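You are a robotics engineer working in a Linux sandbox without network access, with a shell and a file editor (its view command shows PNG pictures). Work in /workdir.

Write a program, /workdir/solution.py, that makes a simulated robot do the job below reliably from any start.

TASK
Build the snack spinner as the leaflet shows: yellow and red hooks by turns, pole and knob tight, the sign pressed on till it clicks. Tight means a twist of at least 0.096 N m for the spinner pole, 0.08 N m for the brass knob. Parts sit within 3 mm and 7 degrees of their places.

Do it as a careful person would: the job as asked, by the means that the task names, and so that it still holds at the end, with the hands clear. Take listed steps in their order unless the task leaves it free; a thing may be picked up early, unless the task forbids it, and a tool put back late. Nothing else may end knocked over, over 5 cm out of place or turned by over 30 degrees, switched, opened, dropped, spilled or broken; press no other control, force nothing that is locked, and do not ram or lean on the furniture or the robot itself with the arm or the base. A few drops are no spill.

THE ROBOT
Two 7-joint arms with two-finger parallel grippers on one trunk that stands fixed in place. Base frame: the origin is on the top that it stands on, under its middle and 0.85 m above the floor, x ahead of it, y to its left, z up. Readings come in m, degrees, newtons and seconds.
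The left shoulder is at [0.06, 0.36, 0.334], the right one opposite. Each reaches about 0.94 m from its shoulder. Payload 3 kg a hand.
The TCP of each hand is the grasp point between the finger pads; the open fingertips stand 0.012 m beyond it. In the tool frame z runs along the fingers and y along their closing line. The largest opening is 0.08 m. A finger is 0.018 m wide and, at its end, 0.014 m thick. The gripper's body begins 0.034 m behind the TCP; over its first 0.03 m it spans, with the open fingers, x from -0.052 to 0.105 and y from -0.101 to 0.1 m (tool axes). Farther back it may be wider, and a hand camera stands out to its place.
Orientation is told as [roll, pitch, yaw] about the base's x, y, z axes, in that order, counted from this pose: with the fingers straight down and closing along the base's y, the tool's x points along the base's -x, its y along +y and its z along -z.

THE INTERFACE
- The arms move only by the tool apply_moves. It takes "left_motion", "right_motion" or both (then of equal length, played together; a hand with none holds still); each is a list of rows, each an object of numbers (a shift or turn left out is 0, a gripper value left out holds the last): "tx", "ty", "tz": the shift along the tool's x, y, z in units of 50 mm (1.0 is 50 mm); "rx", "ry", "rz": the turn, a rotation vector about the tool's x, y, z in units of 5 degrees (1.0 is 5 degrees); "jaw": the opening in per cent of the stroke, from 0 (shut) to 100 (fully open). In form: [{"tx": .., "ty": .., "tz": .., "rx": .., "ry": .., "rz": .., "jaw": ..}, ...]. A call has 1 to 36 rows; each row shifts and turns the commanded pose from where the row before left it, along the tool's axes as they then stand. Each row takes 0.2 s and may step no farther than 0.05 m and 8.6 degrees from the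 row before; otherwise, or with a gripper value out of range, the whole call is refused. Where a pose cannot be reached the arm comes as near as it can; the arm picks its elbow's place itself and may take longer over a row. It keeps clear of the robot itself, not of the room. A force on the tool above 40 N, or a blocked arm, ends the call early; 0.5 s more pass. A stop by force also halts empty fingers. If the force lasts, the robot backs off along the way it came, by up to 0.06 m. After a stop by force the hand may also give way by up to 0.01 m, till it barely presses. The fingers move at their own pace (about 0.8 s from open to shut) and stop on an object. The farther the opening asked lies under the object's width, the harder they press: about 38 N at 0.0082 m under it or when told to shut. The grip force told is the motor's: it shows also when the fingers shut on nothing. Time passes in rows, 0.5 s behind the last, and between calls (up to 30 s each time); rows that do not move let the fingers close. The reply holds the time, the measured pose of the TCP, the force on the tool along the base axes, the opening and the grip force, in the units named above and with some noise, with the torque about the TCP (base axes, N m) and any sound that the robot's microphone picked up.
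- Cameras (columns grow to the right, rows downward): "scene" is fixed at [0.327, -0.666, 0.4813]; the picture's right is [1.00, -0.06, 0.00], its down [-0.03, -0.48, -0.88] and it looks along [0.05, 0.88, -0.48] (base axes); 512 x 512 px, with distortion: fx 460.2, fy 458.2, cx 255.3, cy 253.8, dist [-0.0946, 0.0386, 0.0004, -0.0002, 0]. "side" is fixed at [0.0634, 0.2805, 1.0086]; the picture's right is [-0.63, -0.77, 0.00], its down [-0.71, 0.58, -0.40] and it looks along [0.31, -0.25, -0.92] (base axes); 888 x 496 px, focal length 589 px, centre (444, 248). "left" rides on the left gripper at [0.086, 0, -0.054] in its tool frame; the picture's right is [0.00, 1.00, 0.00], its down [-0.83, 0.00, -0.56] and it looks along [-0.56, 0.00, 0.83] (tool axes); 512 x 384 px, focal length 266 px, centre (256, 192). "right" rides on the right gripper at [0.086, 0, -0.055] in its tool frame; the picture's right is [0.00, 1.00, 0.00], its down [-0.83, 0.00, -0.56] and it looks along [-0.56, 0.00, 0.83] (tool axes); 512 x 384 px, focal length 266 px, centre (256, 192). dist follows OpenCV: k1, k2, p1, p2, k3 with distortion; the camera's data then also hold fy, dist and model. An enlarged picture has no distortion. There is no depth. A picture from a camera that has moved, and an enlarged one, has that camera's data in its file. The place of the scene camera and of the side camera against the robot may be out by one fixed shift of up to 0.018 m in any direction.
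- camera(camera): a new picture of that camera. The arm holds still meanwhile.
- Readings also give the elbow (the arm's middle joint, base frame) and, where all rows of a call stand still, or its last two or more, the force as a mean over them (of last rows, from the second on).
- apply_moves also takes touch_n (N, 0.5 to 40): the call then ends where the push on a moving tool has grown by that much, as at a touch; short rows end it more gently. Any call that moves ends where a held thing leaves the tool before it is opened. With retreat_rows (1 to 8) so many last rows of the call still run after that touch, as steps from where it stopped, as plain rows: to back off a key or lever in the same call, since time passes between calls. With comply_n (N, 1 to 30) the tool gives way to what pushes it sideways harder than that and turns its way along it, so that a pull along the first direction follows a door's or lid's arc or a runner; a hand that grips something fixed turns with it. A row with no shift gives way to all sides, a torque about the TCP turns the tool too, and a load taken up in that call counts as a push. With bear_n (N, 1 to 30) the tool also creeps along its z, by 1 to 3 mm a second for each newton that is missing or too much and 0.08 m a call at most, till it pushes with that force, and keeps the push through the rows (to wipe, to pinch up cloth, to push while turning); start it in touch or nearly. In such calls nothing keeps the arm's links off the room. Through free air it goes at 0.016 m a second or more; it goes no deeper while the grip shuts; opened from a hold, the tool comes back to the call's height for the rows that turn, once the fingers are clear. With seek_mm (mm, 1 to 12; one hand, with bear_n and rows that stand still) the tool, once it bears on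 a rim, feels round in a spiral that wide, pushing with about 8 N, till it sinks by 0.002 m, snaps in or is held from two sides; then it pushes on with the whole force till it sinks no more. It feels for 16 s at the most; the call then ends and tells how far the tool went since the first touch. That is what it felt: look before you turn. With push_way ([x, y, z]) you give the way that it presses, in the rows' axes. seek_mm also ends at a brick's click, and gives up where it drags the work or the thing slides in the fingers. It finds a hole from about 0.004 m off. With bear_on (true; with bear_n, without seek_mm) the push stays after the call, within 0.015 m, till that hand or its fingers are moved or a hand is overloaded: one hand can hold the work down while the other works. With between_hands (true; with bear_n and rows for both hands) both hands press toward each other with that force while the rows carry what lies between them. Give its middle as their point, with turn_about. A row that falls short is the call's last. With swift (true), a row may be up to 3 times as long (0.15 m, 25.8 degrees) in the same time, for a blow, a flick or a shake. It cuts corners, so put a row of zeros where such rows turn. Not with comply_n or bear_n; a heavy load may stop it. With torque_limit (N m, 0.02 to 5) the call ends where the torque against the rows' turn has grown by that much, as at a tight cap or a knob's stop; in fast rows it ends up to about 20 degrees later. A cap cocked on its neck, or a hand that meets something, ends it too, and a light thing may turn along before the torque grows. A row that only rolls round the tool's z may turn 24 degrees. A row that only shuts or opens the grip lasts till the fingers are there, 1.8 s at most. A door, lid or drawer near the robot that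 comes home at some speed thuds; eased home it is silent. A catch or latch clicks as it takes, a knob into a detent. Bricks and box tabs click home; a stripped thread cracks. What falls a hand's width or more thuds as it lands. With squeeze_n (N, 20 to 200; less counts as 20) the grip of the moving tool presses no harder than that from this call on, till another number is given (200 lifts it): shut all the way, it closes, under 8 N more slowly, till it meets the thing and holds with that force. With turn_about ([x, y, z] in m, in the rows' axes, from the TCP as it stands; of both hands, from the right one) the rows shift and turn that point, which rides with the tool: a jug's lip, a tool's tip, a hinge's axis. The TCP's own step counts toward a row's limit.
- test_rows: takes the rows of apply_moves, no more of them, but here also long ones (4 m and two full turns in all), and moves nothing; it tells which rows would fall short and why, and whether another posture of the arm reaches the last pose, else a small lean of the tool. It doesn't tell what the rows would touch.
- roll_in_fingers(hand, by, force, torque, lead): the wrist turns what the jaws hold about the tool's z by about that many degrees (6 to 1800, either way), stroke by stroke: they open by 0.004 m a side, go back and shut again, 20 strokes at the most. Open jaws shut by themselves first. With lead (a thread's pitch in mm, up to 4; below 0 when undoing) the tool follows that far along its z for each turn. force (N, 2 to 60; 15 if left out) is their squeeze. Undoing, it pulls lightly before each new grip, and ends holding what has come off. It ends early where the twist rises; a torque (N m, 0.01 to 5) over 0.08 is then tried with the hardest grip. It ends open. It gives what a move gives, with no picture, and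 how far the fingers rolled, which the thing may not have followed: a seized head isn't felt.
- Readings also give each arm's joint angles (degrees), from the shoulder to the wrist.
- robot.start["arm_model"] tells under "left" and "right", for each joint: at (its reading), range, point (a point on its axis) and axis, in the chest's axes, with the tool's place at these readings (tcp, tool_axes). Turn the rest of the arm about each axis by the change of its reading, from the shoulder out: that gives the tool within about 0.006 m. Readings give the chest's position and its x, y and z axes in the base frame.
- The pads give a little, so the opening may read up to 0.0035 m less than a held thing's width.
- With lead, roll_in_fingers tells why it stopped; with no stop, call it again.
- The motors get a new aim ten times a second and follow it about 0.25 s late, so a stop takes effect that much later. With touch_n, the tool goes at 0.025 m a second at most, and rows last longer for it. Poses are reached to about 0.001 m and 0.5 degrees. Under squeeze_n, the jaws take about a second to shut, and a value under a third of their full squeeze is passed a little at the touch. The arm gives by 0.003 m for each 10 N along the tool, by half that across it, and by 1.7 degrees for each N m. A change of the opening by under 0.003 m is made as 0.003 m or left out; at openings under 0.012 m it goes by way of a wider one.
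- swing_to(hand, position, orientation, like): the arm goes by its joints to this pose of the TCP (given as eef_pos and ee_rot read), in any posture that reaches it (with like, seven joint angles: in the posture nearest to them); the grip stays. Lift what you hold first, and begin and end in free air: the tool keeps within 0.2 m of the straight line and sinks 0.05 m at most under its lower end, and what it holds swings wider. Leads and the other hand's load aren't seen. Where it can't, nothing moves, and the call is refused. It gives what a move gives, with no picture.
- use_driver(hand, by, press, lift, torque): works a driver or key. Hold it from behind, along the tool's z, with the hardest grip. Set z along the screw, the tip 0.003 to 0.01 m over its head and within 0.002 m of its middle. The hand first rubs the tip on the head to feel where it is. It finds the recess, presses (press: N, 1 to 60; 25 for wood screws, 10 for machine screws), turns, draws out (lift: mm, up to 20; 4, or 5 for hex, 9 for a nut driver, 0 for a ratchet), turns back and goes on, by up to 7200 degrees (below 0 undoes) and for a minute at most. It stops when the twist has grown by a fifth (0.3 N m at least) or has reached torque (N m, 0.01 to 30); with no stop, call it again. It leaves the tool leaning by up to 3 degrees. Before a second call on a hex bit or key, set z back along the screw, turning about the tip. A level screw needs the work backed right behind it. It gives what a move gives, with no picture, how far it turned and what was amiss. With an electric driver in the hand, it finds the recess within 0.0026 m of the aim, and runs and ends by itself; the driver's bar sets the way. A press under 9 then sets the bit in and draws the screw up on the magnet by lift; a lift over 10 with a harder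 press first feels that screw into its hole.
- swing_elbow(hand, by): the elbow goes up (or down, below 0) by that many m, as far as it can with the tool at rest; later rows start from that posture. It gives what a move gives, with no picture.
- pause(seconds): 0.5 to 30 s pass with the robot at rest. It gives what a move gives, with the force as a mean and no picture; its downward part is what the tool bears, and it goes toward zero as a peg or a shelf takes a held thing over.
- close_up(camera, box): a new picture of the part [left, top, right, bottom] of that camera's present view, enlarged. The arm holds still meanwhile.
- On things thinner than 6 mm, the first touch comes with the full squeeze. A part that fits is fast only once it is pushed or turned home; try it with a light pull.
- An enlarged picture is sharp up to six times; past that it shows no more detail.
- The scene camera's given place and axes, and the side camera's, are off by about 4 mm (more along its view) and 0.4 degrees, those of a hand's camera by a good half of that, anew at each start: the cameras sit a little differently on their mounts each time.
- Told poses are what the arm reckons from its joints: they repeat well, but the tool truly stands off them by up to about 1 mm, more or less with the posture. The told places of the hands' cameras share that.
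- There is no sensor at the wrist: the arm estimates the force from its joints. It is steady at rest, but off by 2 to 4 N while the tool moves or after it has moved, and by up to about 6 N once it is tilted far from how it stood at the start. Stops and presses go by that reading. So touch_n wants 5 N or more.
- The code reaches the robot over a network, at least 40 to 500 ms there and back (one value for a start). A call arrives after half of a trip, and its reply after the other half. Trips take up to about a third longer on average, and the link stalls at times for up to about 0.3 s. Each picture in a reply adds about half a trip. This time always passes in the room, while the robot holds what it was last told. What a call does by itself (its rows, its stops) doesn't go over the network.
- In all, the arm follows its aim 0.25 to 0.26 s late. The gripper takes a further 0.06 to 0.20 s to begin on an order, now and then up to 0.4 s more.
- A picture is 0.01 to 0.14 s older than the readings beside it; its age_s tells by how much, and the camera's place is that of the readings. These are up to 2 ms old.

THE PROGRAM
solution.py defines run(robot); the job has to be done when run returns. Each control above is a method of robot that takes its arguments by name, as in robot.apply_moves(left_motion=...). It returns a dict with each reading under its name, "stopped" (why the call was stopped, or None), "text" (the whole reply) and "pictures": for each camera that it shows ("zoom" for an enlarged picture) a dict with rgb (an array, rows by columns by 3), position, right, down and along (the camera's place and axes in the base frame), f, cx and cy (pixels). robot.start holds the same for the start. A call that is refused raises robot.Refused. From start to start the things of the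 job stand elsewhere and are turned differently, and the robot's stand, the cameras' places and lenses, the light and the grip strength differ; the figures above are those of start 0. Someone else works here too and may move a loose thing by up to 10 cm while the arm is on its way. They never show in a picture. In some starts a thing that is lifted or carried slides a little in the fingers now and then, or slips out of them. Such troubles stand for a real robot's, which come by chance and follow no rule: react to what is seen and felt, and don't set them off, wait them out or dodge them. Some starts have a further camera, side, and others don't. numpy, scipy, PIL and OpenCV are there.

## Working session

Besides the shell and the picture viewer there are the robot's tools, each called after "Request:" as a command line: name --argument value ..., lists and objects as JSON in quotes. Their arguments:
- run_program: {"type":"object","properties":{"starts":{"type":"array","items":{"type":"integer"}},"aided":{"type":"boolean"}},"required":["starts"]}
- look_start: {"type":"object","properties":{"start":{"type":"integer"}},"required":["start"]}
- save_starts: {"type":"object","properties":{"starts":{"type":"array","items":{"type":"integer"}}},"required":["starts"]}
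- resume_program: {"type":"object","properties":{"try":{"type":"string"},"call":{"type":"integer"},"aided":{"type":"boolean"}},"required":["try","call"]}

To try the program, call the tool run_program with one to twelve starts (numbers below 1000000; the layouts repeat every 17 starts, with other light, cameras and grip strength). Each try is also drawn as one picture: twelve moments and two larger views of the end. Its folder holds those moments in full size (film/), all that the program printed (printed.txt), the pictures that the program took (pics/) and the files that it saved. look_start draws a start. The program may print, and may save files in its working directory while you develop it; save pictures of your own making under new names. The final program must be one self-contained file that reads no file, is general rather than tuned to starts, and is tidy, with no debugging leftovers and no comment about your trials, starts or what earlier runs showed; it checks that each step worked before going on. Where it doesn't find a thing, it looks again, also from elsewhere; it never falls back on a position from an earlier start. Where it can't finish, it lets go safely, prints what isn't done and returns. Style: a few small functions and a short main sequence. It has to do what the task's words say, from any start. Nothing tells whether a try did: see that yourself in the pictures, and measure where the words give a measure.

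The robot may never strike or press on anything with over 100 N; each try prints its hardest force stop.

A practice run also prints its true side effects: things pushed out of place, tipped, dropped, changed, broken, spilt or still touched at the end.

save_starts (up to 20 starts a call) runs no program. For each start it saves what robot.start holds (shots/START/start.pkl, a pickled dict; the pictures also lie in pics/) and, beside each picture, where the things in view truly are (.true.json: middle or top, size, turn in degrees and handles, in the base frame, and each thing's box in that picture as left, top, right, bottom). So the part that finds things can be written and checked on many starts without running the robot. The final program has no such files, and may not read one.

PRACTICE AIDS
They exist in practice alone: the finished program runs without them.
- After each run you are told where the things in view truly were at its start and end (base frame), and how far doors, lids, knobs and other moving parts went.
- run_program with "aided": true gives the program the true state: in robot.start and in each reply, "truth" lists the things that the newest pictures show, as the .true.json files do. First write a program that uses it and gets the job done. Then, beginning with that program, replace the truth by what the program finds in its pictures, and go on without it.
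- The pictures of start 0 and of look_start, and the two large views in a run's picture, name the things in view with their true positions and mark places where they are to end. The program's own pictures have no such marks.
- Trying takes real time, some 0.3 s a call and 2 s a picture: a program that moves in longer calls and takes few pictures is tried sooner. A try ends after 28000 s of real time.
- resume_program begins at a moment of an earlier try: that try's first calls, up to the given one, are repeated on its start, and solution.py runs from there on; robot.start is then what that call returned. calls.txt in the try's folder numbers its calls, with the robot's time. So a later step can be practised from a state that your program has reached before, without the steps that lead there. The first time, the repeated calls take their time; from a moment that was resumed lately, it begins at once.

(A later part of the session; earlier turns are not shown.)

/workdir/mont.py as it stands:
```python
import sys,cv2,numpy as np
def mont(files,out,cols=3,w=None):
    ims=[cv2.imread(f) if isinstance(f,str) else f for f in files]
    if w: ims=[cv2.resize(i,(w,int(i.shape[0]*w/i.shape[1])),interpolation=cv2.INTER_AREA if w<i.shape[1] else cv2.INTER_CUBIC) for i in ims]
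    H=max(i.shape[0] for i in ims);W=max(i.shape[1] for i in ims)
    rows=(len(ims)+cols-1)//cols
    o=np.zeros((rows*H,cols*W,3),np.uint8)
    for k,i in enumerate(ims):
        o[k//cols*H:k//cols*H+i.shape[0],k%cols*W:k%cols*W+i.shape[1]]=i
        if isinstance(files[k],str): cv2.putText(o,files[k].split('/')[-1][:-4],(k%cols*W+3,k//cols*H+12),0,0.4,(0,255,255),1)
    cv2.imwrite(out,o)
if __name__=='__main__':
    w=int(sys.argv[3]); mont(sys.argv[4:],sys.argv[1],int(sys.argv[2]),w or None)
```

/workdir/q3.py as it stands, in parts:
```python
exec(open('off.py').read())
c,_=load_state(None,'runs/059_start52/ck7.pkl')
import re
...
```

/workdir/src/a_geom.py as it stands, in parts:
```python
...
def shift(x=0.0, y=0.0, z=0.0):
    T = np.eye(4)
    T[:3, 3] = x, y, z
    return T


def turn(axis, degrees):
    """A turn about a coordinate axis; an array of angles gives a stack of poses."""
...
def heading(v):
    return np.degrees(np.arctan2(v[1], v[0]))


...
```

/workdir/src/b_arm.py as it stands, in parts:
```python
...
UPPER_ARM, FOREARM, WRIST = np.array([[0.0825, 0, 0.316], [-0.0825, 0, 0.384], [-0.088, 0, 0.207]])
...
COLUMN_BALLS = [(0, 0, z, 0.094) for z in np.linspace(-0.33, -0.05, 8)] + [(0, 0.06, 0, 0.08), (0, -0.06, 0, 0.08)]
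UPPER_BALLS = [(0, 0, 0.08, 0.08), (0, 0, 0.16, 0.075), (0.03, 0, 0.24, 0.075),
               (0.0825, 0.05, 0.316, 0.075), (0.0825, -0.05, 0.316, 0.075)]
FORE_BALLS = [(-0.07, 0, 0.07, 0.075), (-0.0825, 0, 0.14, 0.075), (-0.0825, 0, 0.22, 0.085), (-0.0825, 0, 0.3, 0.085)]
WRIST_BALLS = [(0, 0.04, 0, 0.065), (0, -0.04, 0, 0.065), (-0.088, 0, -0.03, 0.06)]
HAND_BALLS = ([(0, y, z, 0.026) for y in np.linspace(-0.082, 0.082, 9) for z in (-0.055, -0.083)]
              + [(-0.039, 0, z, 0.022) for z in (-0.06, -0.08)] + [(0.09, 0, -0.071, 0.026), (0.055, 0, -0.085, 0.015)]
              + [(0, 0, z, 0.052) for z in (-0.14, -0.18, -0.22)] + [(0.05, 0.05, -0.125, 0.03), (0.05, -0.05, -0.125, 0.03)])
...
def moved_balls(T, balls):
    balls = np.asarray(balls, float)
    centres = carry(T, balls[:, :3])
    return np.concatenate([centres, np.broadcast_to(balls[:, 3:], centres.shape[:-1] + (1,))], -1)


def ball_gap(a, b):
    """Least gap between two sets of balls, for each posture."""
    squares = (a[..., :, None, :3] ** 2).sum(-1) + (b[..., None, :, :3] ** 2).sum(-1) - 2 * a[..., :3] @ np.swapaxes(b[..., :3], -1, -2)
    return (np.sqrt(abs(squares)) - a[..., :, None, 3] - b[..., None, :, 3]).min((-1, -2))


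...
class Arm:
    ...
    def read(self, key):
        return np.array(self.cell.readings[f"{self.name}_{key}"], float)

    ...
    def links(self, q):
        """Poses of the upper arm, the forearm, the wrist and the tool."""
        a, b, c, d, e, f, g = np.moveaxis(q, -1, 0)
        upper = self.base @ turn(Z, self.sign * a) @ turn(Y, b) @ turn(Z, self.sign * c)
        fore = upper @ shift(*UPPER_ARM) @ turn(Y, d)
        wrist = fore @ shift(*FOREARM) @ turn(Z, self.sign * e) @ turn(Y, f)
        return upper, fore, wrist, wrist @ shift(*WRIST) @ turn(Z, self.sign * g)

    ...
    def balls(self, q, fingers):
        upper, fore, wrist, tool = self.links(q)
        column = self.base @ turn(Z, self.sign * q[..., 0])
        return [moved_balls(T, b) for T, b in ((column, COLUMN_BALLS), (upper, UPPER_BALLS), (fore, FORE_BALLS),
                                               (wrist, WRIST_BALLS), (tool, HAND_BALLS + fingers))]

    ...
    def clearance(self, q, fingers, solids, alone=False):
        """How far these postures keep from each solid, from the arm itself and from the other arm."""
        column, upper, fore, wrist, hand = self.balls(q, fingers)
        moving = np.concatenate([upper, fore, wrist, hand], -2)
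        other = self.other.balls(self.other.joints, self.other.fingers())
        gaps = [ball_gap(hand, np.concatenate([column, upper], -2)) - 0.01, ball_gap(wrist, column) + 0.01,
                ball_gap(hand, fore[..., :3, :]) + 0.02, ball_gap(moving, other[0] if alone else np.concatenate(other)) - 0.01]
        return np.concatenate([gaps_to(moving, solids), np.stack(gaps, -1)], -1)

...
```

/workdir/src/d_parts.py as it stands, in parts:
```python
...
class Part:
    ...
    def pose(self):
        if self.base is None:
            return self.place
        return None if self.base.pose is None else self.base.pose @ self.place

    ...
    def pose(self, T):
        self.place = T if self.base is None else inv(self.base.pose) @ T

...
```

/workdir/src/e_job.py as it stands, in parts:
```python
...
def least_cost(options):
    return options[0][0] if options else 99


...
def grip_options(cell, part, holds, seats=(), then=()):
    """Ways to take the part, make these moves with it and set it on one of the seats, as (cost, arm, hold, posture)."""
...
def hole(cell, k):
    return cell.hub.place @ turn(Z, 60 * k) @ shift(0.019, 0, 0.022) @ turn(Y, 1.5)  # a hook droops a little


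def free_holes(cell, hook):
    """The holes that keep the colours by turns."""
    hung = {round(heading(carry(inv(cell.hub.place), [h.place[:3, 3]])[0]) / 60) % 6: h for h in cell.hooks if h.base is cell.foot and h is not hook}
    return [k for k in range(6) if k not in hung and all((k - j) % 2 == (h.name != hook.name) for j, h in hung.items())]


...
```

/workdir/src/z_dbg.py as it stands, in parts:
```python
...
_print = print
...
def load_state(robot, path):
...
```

```bash
cd /workdir && grep -h "lift .*hook" runs/063_*/log.txt | cut -c8-130; grep -h "by rows\|  blocked" runs/063_*/log.txt | cut -c1-150 | grep -v "\[  0. -60." | head -30; grep -h "look .*hook" runs/063_*/log.txt | sed 's/\] .*/]/' | head -30
```

```text
yellow hook left 0.0 -1.1 -2.9 [-0.03  0.3  -0.1 ] [-0.12  0.15 -0.27]
yellow hook left -1.6 -1.0 -0.8 [ 0.05  0.25 -0.11] [-0.01  0.09  0.01]
yellow hook left -0.1 -2.1 -1.9 [ 0.18 -0.1   0.11] [ 0.3  -0.08  0.02]
red hook left 2.9 -1.9 -2.3 [ 0.    0.   -0.04] [ 0.17 -0.15 -0.17]
red hook left 6.6 -1.6 -0.4 [-0.01  0.1  -0.02] [-0.15 -0.13  0.11]
red hook left 0.1 -1.0 0.3 [-0.07 -0.25  0.  ] [-0.02  0.03 -0.18]
yellow hook left -0.4 -1.0 -1.0 [-0.09 -0.32 -0.01] [-0.13  0.05  0.  ]
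yellow hook left -0.3 -0.5 -0.4 [-0.17 -0.01 -0.25] [ 0.1   0.01 -0.19]
yellow hook left -0.3 -0.5 -0.9 [0.   0.2  0.02] [-0.1   0.16  0.01]
yellow hook left 0.2 -1.7 -1.2 [ 0.19 -0.09 -0.07] [ 0.12  0.08 -0.07]
yellow hook right 0.8 0.0 -0.7 [-0.12 -0.02 -0.24] [-0.1   0.13 -0.09]
yellow hook right 0.5 0.1 -1.9 [0.2  0.09 0.  ] [ 0.18  0.21 -0.15]
red hook left -0.9 -1.2 -1.9 [-0.12 -0.3  -0.07] [-0.12 -0.13  0.16]
red hook left -0.6 -2.0 -1.6 [-0.02  0.05  0.12] [0.03 0.07 0.04]
red hook left 0.3 -1.5 -1.3 [-0.27 -0.3  -0.22] [-0.09 -0.19 -0.17]
yellow hook left -0.2 -0.9 -1.6 [-0.08 -0.07 -0.19] [-0.22 -0.08 -0.12]
yellow hook left 3.6 -0.1 0.1 [-0.35  0.   -0.11] [-0.34 -0.24 -0.09]
yellow hook left 3.9 0.1 -1.0 [ 0.24  0.07 -0.04] [0.21 0.1  0.02]
red hook left 1.2 0.1 -0.7 [-0.14 -0.07  0.04] [ 0.33 -0.17  0.2 ]
red hook left -0.7 -0.5 0.3 [ 0.   -0.24 -0.11] [ 0.01 -0.19  0.05]
red hook left 0.9 0.3 0.0 [ 0.08 -0.07 -0.01] [ 0.08  0.03 -0.02]
yellow hook left 1.3 0.7 -0.3 [ 0.31 -0.15 -0.26] [ 0.25 -0.15 -0.29]
yellow hook left 0.3 -1.6 -1.0 [ 0.18 -0.49 -0.22] [ 0.28 -0.09 -0.11]
yellow hook left 0.5 -0.7 -0.9 [ 0.28  0.21 -0.04] [ 0.    0.11 -0.02]
yellow hook right -1.8 -1.0 -2.3 [ 0.03 -0.2  -0.06] [-0.13  0.17 -0.09]
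red hook left 1.1 0.1 -0.4 [-0.23  0.09  0.07] [-0.08  0.06  0.05]
red hook left 1.3 -2.5 -1.5 [-0.03 -0.16  0.14] [0.27 0.   0.06]
red hook left -0.1 -1.4 -2.3 [ 0.06  0.29 -0.05] [-0.02 -0.02 -0.04]
   by rows left [  57.   20.  -81.  159. -103.   -3.  -21.] [  59.   30.  -91.  164. -116.  -19.   -1.]
   blocked left [  56.9   28.8  -88.7  163.4 -116.4  -17.4   -0.8]
   by rows left [ 31.  -9. -57. 165. -65.  29. -36.] [ 35. -11. -69. 170. -78.  23. -49.]
   blocked left [ 18.8  -6.8 -50.8 169.7 -71.6  19.9 -49.7]
   by rows left [-95.   4.  70. 162. -76.  28. -48.] [-108.    6.   80.  164.  -76.   27.  -48.]
   by rows left [-90.   2.  63. 164. -73.  23. -50.] [-120.    7.   91.  166.  -77.   25.  -49.]
   blocked left [-89.6   2.4  63.1 164.1 -73.8  23.3 -49.6]
   by rows left [ 82.  20. -89. 159. -97. -11.   4.] [  83.   35.  -93.  167. -117.  -23.   15.]
   by rows left [ 11.   9.   8. 163. 129. -20. -24.] [ 14.  -3.   8. 162. 105.  -2. -42.]
   by rows left [ 37. -59.   4. 167.  35.  16.  52.] [ 39. -73.   8. 168.  14.  22.  71.]
  look yellow hook [0.65 0.58 0.75]
  look red hook [0.62 0.65 0.16 0.17 0.64]
  look yellow hook [0.67 0.66 0.66]
  look red hook [0.68 0.67 0.16 0.63]
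  look yellow hook [0.58 0.56 0.61]
  look red hook [0.18 0.21 0.61 0.52 0.17 0.13 0.17 0.6 ]
  look yellow hook [0.51 0.54 0.67]
  look red hook [0.59 0.14 0.65 0.18 0.73]
  look yellow hook [0.46 0.49 0.59 0.13 0.13 0.08 0.09 0.09]
  look red hook [0.18 0.21 0.26 0.54 0.11 0.5  0.54]
  look yellow hook [0.43 0.45 0.65 0.03 0.09 0.02 0.1  0.06]
  look red hook [0.08 0.12 0.57 0.5  0.12 0.47]
  look yellow hook [0.59 0.58 0.65]
  look red hook [0.19 0.13 0.52 0.27 0.54 0.65]
  look yellow hook [0.56 0.55 0.67]
  look red hook [0.16 0.14 0.15 0.57 0.65 0.12 0.15]
  look red hook [0.51 0.49 0.64]
  look yellow hook [0.61 0.61 0.61]
  look red hook [0.16 0.65 0.65 0.19 0.63]
  look yellow hook [0.6  0.59 0.65]
  look red hook [0.67 0.62 0.17 0.13 0.68]
  look yellow hook [0.6  0.59 0.67]
  look red hook [0.63 0.19 0.69 0.17 0.7 ]
  look yellow hook [0.45 0.49 0.62 0.13 0.13 0.21 0.11 0.11 0.07 0.09 0.09 0.1  0.14 0.12]
  look red hook [0.17 0.15 0.16 0.14 0.52 0.2  0.56 0.62]
  look yellow hook [0.48 0.48 0.69 0.13 0.1  0.13 0.07 0.04 0.04 0.1  0.02 0.09 0.07]
  look red hook [0.19 0.13 0.57 0.12 0.26 0.61]
  look red hook [0.5  0.5  0.15 0.64]
```

```bash
cd /workdir; grep -H "slipped\|left the tool" runs/0[4-6]*/printed.txt | cut -c6-130 | head; grep -h "  lift" runs/063_*/log.txt | grep -v hook | cut -c8-45 | sort | tr '\n' ';'; echo; cat > q7.py <<'E'
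exec(open('off.py').read())
def debug(*a): pass
c,_=load_state(None,'runs/063_start70/ck9.pkl')
for h in c.hooks: _print(h.name,h.base.name,h.pose[:3,3].round(3),heading(h.pose[:3,0]).round())
_print([ (at[:3,3]+half*[0,s,0]).round(3) for (at,half,_),s in zip(c.room,(1,0,-1))])
for a in c.arms: _print(a.name,a.joints,a.held)
for k in (3,4,5):
  hook=c.hooks[k]; seats=[hole(c,j) for j in free_holes(c,hook)]
  for s in (seats,()):
    for cost,arm,hold,q in grip_options(c,hook,hook.holds,s):
        _print(k,'  ',len(s),round(cost,2),arm.name,[i for i,(h,_) in enumerate(hook.holds) if np.allclose(h,hold)],q.round())
E
python3 q7.py; grep -n "slide\|look red\|look yellow" runs/063_start70/log.txt | cut -c1-200
```

```text
053_start55/printed.txt:spinner pole: the left hand was stopped: stopped in row 9 (left hand): the held thing left the tool; 
053_start55/printed.txt:spinner pole: the right hand was stopped: stopped in row 8 (right hand): the held thing left the tool
053_start57/printed.txt:spinner pole: the right hand was stopped: stopped in row 9 (right hand): the held thing left the tool
053_start57/printed.txt:spinner pole: the right hand was stopped: stopped in row 9 (right hand): the held thing left the tool
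054_start63/printed.txt:brass knob: the right hand was stopped: stopped in row 9 (right hand): the held thing left the tool; 
054_start66/printed.txt:yellow hook: the yellow hook slipped out of the fingers
059_start55/printed.txt:red hook: the red hook slipped out of the fingers
063_start75/printed.txt:hub: the right arm was stopped on its way: stopped (right hand): the held thing left the tool; the co
063_start75/printed.txt:hub: the hub slipped out of the fingers
bearing ring left -0.3 -2.8 -1.0 [-0.1;bearing ring left -0.3 0.4 -0.8 [ 0.01;bearing ring left 1.0 0.0 -0.3 [-0.09 ;bearing ring right 1.0 0.7 -1.3 [ 0.1 ;bearing ring right 1.1 -0.9 -2.1 [ 0.0;bearing ring right 2.1 -1.2 0.8 [-0.02;brass knob left -0.4 -1.7 -1.9 [-0.02 ;brass knob left 0.2 -1.2 -1.6 [-0.04 -;brass knob left 0.2 -1.7 -1.4 [0.27 0.;brass knob right -0.7 -1.8 -1.4 [-0.23;brass knob right 0.5 -1.1 -1.8 [-0.09 ;brass knob right 2.6 -2.0 -1.5 [0.04 0;hub left -0.6 -1.5 -0.6 [-0.06 -0.05  ;hub right -0.7 -1.5 -1.0 [-0.22 -0.06 ;hub right -1.3 -0.6 -1.5 [ 0.07  0.07 ;hub right 0.5 -1.8 -1.5 [-0.09 -0.08  ;hub right 0.8 -0.9 -0.5 [ 0.35 -0.07 -;hub right 0.8 -1.0 0.4 [ 0.03 -0.21 -0;hub right 2.5 -0.6 -1.7 [ 0.15 -0.08 -;sign right -0.8 0.9 -2.1 [0.06 0.06 0.;sign right -1.1 -0.2 -3.1 [-0.01  0.1 ;sign right 0.2 -2.2 -1.8 [-0.12  0.14 ;sign right 1.8 -1.1 -1.2 [-0.21 -0.18 ;spinner pole right -0.1 -0.7 -0.9 [-0.;spinner pole right -0.2 -1.3 -3.1 [ 0.;spinner pole right 0.8 -0.9 -1.7 [ 0.0;spinner pole right 1.0 -2.1 -1.6 [ 0.1;spinner pole right 1.2 -1.5 -2.8 [-0.0;spinner pole right 1.8 -3.3 -3.1 [-0.1;
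yellow hook spinner foot [0.293 0.155 0.202] 2.0
yellow hook spinner foot [0.264 0.17  0.202] 123.0
yellow hook spinner foot [0.266 0.138 0.202] -118.0
red hook hook board [0.478 0.397 0.021] -95.0
red hook hook board [0.4   0.405 0.021] -90.0
red hook hook board [0.359 0.408 0.021] -95.0
[array([ 0.6  , -0.323,  0.14 ]), array([0.675, 0.166, 0.086]), array([0.595, 0.523, 1.   ])]
right [  7.1 -60.   -2.1 124.8  -4.7  85.5 -40. ] None
left [ 53.2 -35.7   3.2 161.5 -11.1  61.  -56.4] None
4    3 2.61 left [1] [ 76.   4. -80. 164. -37.  18. -57.]
4    3 2.82 left [3] [ 35.   3. -32. 160. -58.  34. -33.]
4    3 3.71 left [7] [ 92.  22. -78. 165.  26.  16.  79.]
4    0 2.09 left [0] [ 42.   1. -46. 166.   4.  13. -97.]
4    0 2.27 left [5] [-27.   1.  22. 166.  -2.  13.  87.]
4    0 2.34 left [1] [ 76.   4. -80. 164. -37.  18. -57.]
4    0 2.75 left [7] [ 92.  22. -78. 165.  26.  16.  79.]
5    3 2.56 left [1] [  7.  -4. -17. 170. -58.  18. -49.]
5    3 3.79 left [3] [ 107.   14. -102.  170.  -52.   21.  -41.]
5    3 4.47 left [7] [  9.  16.   6. 147. 138. -25. -41.]
5    3 5.52 left [0] [ 104.   14.  -94.  170.   52.   18. -137.]
5    3 6.38 left [9] [  81.   50.  -75.  145. -140.  -28. -121.]
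5    0 2.3 left [1] [  7.  -4. -17. 170. -58.  18. -49.]
5    0 2.79 left [6] [-18.  -4.  12. 168.  42.  24.  39.]
5    0 3.44 left [0] [ 104.   14.  -94.  170.   52.   18. -137.]
5    0 3.51 left [7] [  9.  16.   6. 147. 138. -25. -41.]
5    0 3.53 left [3] [ 107.   14. -102.  170.  -52.   21.  -41.]
5    0 5.72 left [9] [  81.   50.  -75.  145. -140.  -28. -121.]
10:  look yellow hook [0.58 0.56 0.61] [404. 354.  22.   0.] [284. 354.  22.   1.] [244. 354.  22.   1.]
11:  look red hook [0.18 0.21 0.61 0.52 0.17 0.13 0.17 0.6 ] [364. 354.  22.   0.] [444. 354.  21.   1.] [324. 354.  22.   1.]
83:slide [ 99.   101.4  101.8    8.02]
89:  look yellow hook [0.51 0.54 0.67] [434. 350.  22.   0.] [314. 361.  22.   0.] [274. 365.  22.   0.]
90:  look red hook [0.59 0.14 0.65 0.18 0.73] [474. 347.  21.   1.] [400. 354.  22.   1.] [354. 358.  22.   0.]
```

```bash
cd /workdir && cat > q6.py <<'E'
exec(open('off.py').read())
c,_=load_state(None,'runs/059_start52/ck7.pkl'); a=c.arms[1]
_print([x.sign for x in c.arms])
bad=[[74,38,-88.4,162.3,-102.8,-12,6.8],[69.9,38.5,-85.3,164.1,-118.9,-9.9,19.6],[16.9,-7.4,-50,169.9,-72.5,19.7,-51.1],[56.9,28.8,-88.7,163.4,-116.4,-17.4,-0.8],[18.8,-6.8,-50.8,169.7,-71.6,19.9,-49.7],[-89.6,2.4,63.1,164.1,-73.8,23.3,-49.6]]
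ref=[[58,30,-91,164,-116,-19,-1],[74,48,-91,167,-107,-20,7],[34,-11,-69,170,-78,23,-49],[21,-9,-56,170,-76,20,-50],[-108,6,80,164,-76,27,-48],[-120,7,91,166,-77,25,-49],[83,35,-93,167,-117,-23,15]]
ok=[[3,9,-4,162,123,-17,-33],[76,39,-94,169,74,56,-177],[51,31,-78,153,-129,-21,-161],[68,46,-82,155,-126,-20,31],[48,15,-75,157,-96,-2,-9],[74,30,-86,158,-91,-7,-1],[26,-17,-52,164,-63,33,-46],[31,-9,-57,165,-65,29,-36],[-95,4,70,162,-76,28,-48],[57,20,-81,159,-103,-3,-21],[82,20,-89,159,-97,-11,4],[8,-4,-19,170,-59,18,-49],[55,-10,-68,169,-68,26,-41],[31,-6,-62,168,-67,20,-49],[93,15,-86,168,0,11,-89]]
def feats(q):
    q=np.array(q,float); up,fo,wr,to=a.links(q)
    l5=fo@shift(*FOREARM)@turn(Z,a.sign*q[4])
    col=a.base@turn(Z,a.sign*q[0])
    out=[]
    for zs in ((0,),(-0.08,),(-0.16,)):
        b=moved_balls(l5,[(0,-0.08,z,0) for z in zs])
        out+=[ball_gap(b,moved_balls(col,[(0,0,z,0) for z in np.linspace(-0.3,0,7)])),ball_gap(b,moved_balls(col,[(0,0.06,0,0)])),ball_gap(b,moved_balls(col,[(0,-0.06,0,0)])),ball_gap(b,moved_balls(up,[(0,0,z,0) for z in np.linspace(0.05,0.2,7)]))]
    return (np.array(out)*1000).round().reshape(3,4).tolist()
for t,L in (('BLK',bad),('REF',ref),('ok ',ok)):
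    for q in L: _print(t,'%-42s'%np.round(q).astype(int).tolist(),str(feats(q)).replace('.0',''))
E
python3 q6.py
```

```text
[np.float64(1.0), np.float64(-1.0)]
BLK [74, 38, -88, 162, -103, -12, 7]           [[209, 152, 269, 227], [182, 123, 242, 181], [187, 142, 239, 156]]
BLK [70, 38, -85, 164, -119, -10, 20]          [[209, 152, 268, 227], [184, 126, 243, 183], [191, 146, 243, 161]]
BLK [17, -7, -50, 170, -72, 20, -51]           [[163, 140, 211, 193], [145, 116, 189, 148], [162, 141, 199, 130]]
BLK [57, 29, -89, 163, -116, -17, -1]          [[211, 155, 270, 228], [185, 128, 244, 185], [192, 147, 244, 161]]
BLK [19, -7, -51, 170, -72, 20, -50]           [[164, 141, 213, 194], [147, 117, 191, 149], [163, 142, 201, 132]]
BLK [-90, 2, 63, 164, -74, 23, -50]            [[194, 257, 149, 219], [175, 232, 120, 174], [182, 232, 140, 151]]
REF [58, 30, -91, 164, -116, -19, -1]          [[208, 152, 266, 225], [182, 125, 240, 181], [189, 145, 241, 158]]
REF [74, 48, -91, 167, -107, -20, 7]           [[185, 130, 243, 206], [160, 102, 219, 161], [172, 129, 223, 141]]
REF [34, -11, -69, 170, -78, 23, -49]          [[159, 121, 218, 190], [142, 93, 196, 144], [159, 125, 206, 127]]
REF [21, -9, -56, 170, -76, 20, -50]           [[161, 132, 213, 191], [142, 106, 191, 145], [160, 134, 201, 128]]
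REF [-108, 6, 80, 164, -76, 27, -48]           [[194, 259, 144, 219], [174, 233, 115, 174], [182, 234, 136, 150]]
REF [-120, 7, 91, 166, -77, 25, -49]           [[182, 247, 133, 209], [163, 222, 105, 164], [174, 225, 130, 142]]
REF [83, 35, -93, 167, -117, -23, 15]          [[192, 138, 248, 212], [167, 112, 225, 168], [179, 137, 229, 148]]
ok  [3, 9, -4, 162, 123, -17, -33]             [[342, 340, 363, 350], [330, 323, 347, 322], [333, 326, 349, 297]]
ok  [76, 39, -94, 169, 74, 56, -177]           [[315, 255, 374, 323], [302, 243, 361, 298], [310, 256, 365, 283]]
ok  [51, 31, -78, 153, -129, -21, -161]        [[280, 220, 340, 287], [250, 192, 309, 244], [243, 195, 296, 208]]
ok  [68, 46, -82, 155, -126, -20, 31]          [[266, 207, 326, 275], [237, 179, 296, 232], [233, 184, 285, 199]]
ok  [48, 15, -75, 157, -96, -2, -9]            [[233, 181, 296, 251], [208, 151, 266, 205], [205, 160, 257, 173]]
ok  [74, 30, -86, 158, -91, -7, -1]            [[228, 173, 291, 245], [202, 143, 261, 199], [201, 154, 253, 169]]
ok  [26, -17, -52, 164, -63, 33, -46]          [[209, 176, 251, 226], [183, 151, 226, 182], [190, 167, 227, 159]]
ok  [31, -9, -57, 165, -65, 29, -36]           [[200, 165, 247, 220], [176, 140, 223, 176], [185, 158, 225, 154]]
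ok  [-95, 4, 70, 162, -76, 28, -48]            [[206, 269, 157, 229], [184, 242, 128, 183], [189, 240, 145, 158]]
ok  [57, 20, -81, 159, -103, -3, -21]          [[224, 170, 288, 243], [199, 141, 259, 197], [200, 153, 252, 168]]
ok  [82, 20, -89, 159, -97, -11, 4]            [[224, 168, 286, 241], [197, 139, 257, 195], [198, 151, 250, 166]]
ok  [8, -4, -19, 170, -59, 18, -49]            [[172, 184, 193, 201], [156, 163, 170, 158], [172, 180, 184, 141]]
ok  [55, -10, -68, 169, -68, 26, -41]          [[172, 134, 228, 199], [153, 109, 205, 155], [168, 135, 213, 137]]
ok  [31, -6, -62, 168, -67, 20, -49]           [[177, 144, 231, 205], [159, 119, 208, 160], [172, 143, 215, 141]]
ok  [93, 15, -86, 168, 0, 11, -89]             [[251, 206, 315, 272], [243, 190, 298, 241], [252, 206, 302, 225]]
```

```bash
cd /workdir && cat > q8.py <<'E'
exec(open('off.py').read())
def debug(*a): pass
out={}
for d in sorted(glob.glob('runs/063_*')+glob.glob('runs/059_*')):
    row=[]
    for k in range(6,12):
        try: c,_=load_state(None,d+'/ck%d.pkl'%k)
        except FileNotFoundError: continue
        hook=c.hooks[k-6]; seats=[hole(c,j) for j in free_holes(c,hook)]
        row.append('%.1f/%.1f'%(least_cost(grip_options(c,hook,hook.holds)),least_cost(grip_options(c,hook,hook.holds,seats))))
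    _print(d[5:],*row)
E
python3 q8.py > /tmp/before.txt; python3 - <<'E'
p='/workdir/src/b_arm.py'; s=open(p).read()
s=s.replace('''WRIST_BALLS = [''','''BULGE_BALLS = [(0, -0.08, -0.08, 0.04)]
WRIST_BALLS = [''',1)
s=s.replace('''        return [moved_balls(T, b) for T, b in ((column, COLUMN_BALLS), (upper, UPPER_BALLS), (fore, FORE_BALLS),
                                               (wrist, WRIST_BALLS), (tool, HAND_BALLS + fingers))]''','''        frames = column, upper, fore, wrist @ turn(Y, -q[..., 5]), wrist, tool
        return list(map(moved_balls, frames, (COLUMN_BALLS, UPPER_BALLS, FORE_BALLS, BULGE_BALLS, WRIST_BALLS, HAND_BALLS + fingers)))''')
s=s.replace('''        column, upper, fore, wrist, hand = self.balls(q, fingers)
        moving = np.concatenate([upper, fore, wrist, hand], -2)''','''        column, upper, fore, bulge, wrist, hand = self.balls(q, fingers)
        moving = np.concatenate([upper, fore, bulge, wrist, hand], -2)''')
s=s.replace('''ball_gap(wrist, column) + 0.01,
''','''ball_gap(wrist, column) + 0.01, ball_gap(bulge, column) - 0.012,
''')
open(p,'w').write(s)
E
python3 q8.py > /tmp/after.txt; paste -d'\n' /tmp/before.txt /tmp/after.txt
```

```text
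059_start52 1.8/2.3 3.3/4.4 4.1/8.0 2.2/2.9 1.4/2.4 2.5/7.3
059_start52 1.8/2.3 3.3/4.5 4.4/8.2 2.2/3.6 1.4/2.4 2.5/7.3
059_start55 1.7/2.2 2.4/3.5 1.9/3.7 2.0/2.3 2.1/2.5 1.5/4.3
059_start55 1.7/2.2 2.5/3.6 1.9/4.4 2.0/2.3 2.4/2.8 1.5/4.3
059_start63 1.8/2.5 3.4/6.2 3.1/4.5 1.4/2.1 2.1/3.1 2.0/3.7
059_start63 1.8/2.5 3.4/6.2 3.1/4.5 1.4/2.1 2.1/3.2 2.0/3.8
059_start66 1.7/2.3 3.2/4.6 4.4/5.8 2.2/4.6 2.3/2.7 1.7/5.5
059_start66 1.7/2.3 3.2/4.6 4.5/5.9 2.2/4.6 2.3/2.7 1.7/5.5
059_start67 1.7/2.2 3.2/4.1 4.3/6.5 1.5/2.7 2.4/3.6 3.0/6.4
059_start67 1.7/2.2 3.2/4.1 4.3/6.5 1.5/2.7 2.4/3.6 3.0/6.8
063_start69 4.3/5.4 3.4/4.4 1.7/5.5 2.3/2.8 2.4/4.5 1.6/5.8
063_start69 4.5/5.4 3.4/4.5 1.7/5.5 2.3/3.4 2.4/4.9 1.6/5.8
063_start70 3.4/3.8 3.3/5.0 4.6/99.0 99.0/99.0
063_start70 3.4/3.8 3.3/5.0 4.7/99.0 99.0/99.0
063_start72 1.7/2.3 2.4/3.3 1.9/3.3 2.0/2.4 2.2/2.6 1.6/3.8
063_start72 1.7/2.3 2.4/3.3 1.9/4.0 2.0/2.4 2.4/2.9 1.6/3.8
063_start73 1.8/2.2 3.3/4.8 3.7/99.0 2.0/2.6 2.3/3.2 1.6/6.1
063_start73 1.8/2.2 3.3/4.8 3.7/99.0 2.0/2.6 2.3/3.2 1.6/6.1
063_start75 1.7/2.6
063_start75 1.7/2.6
063_start83 2.0/3.3 3.3/4.6 3.3/5.8 1.9/2.6 2.4/3.0 2.0/5.8
063_start83 2.0/3.3 3.3/4.6 3.3/5.8 1.9/2.6 3.0/4.4 2.0/5.8
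```

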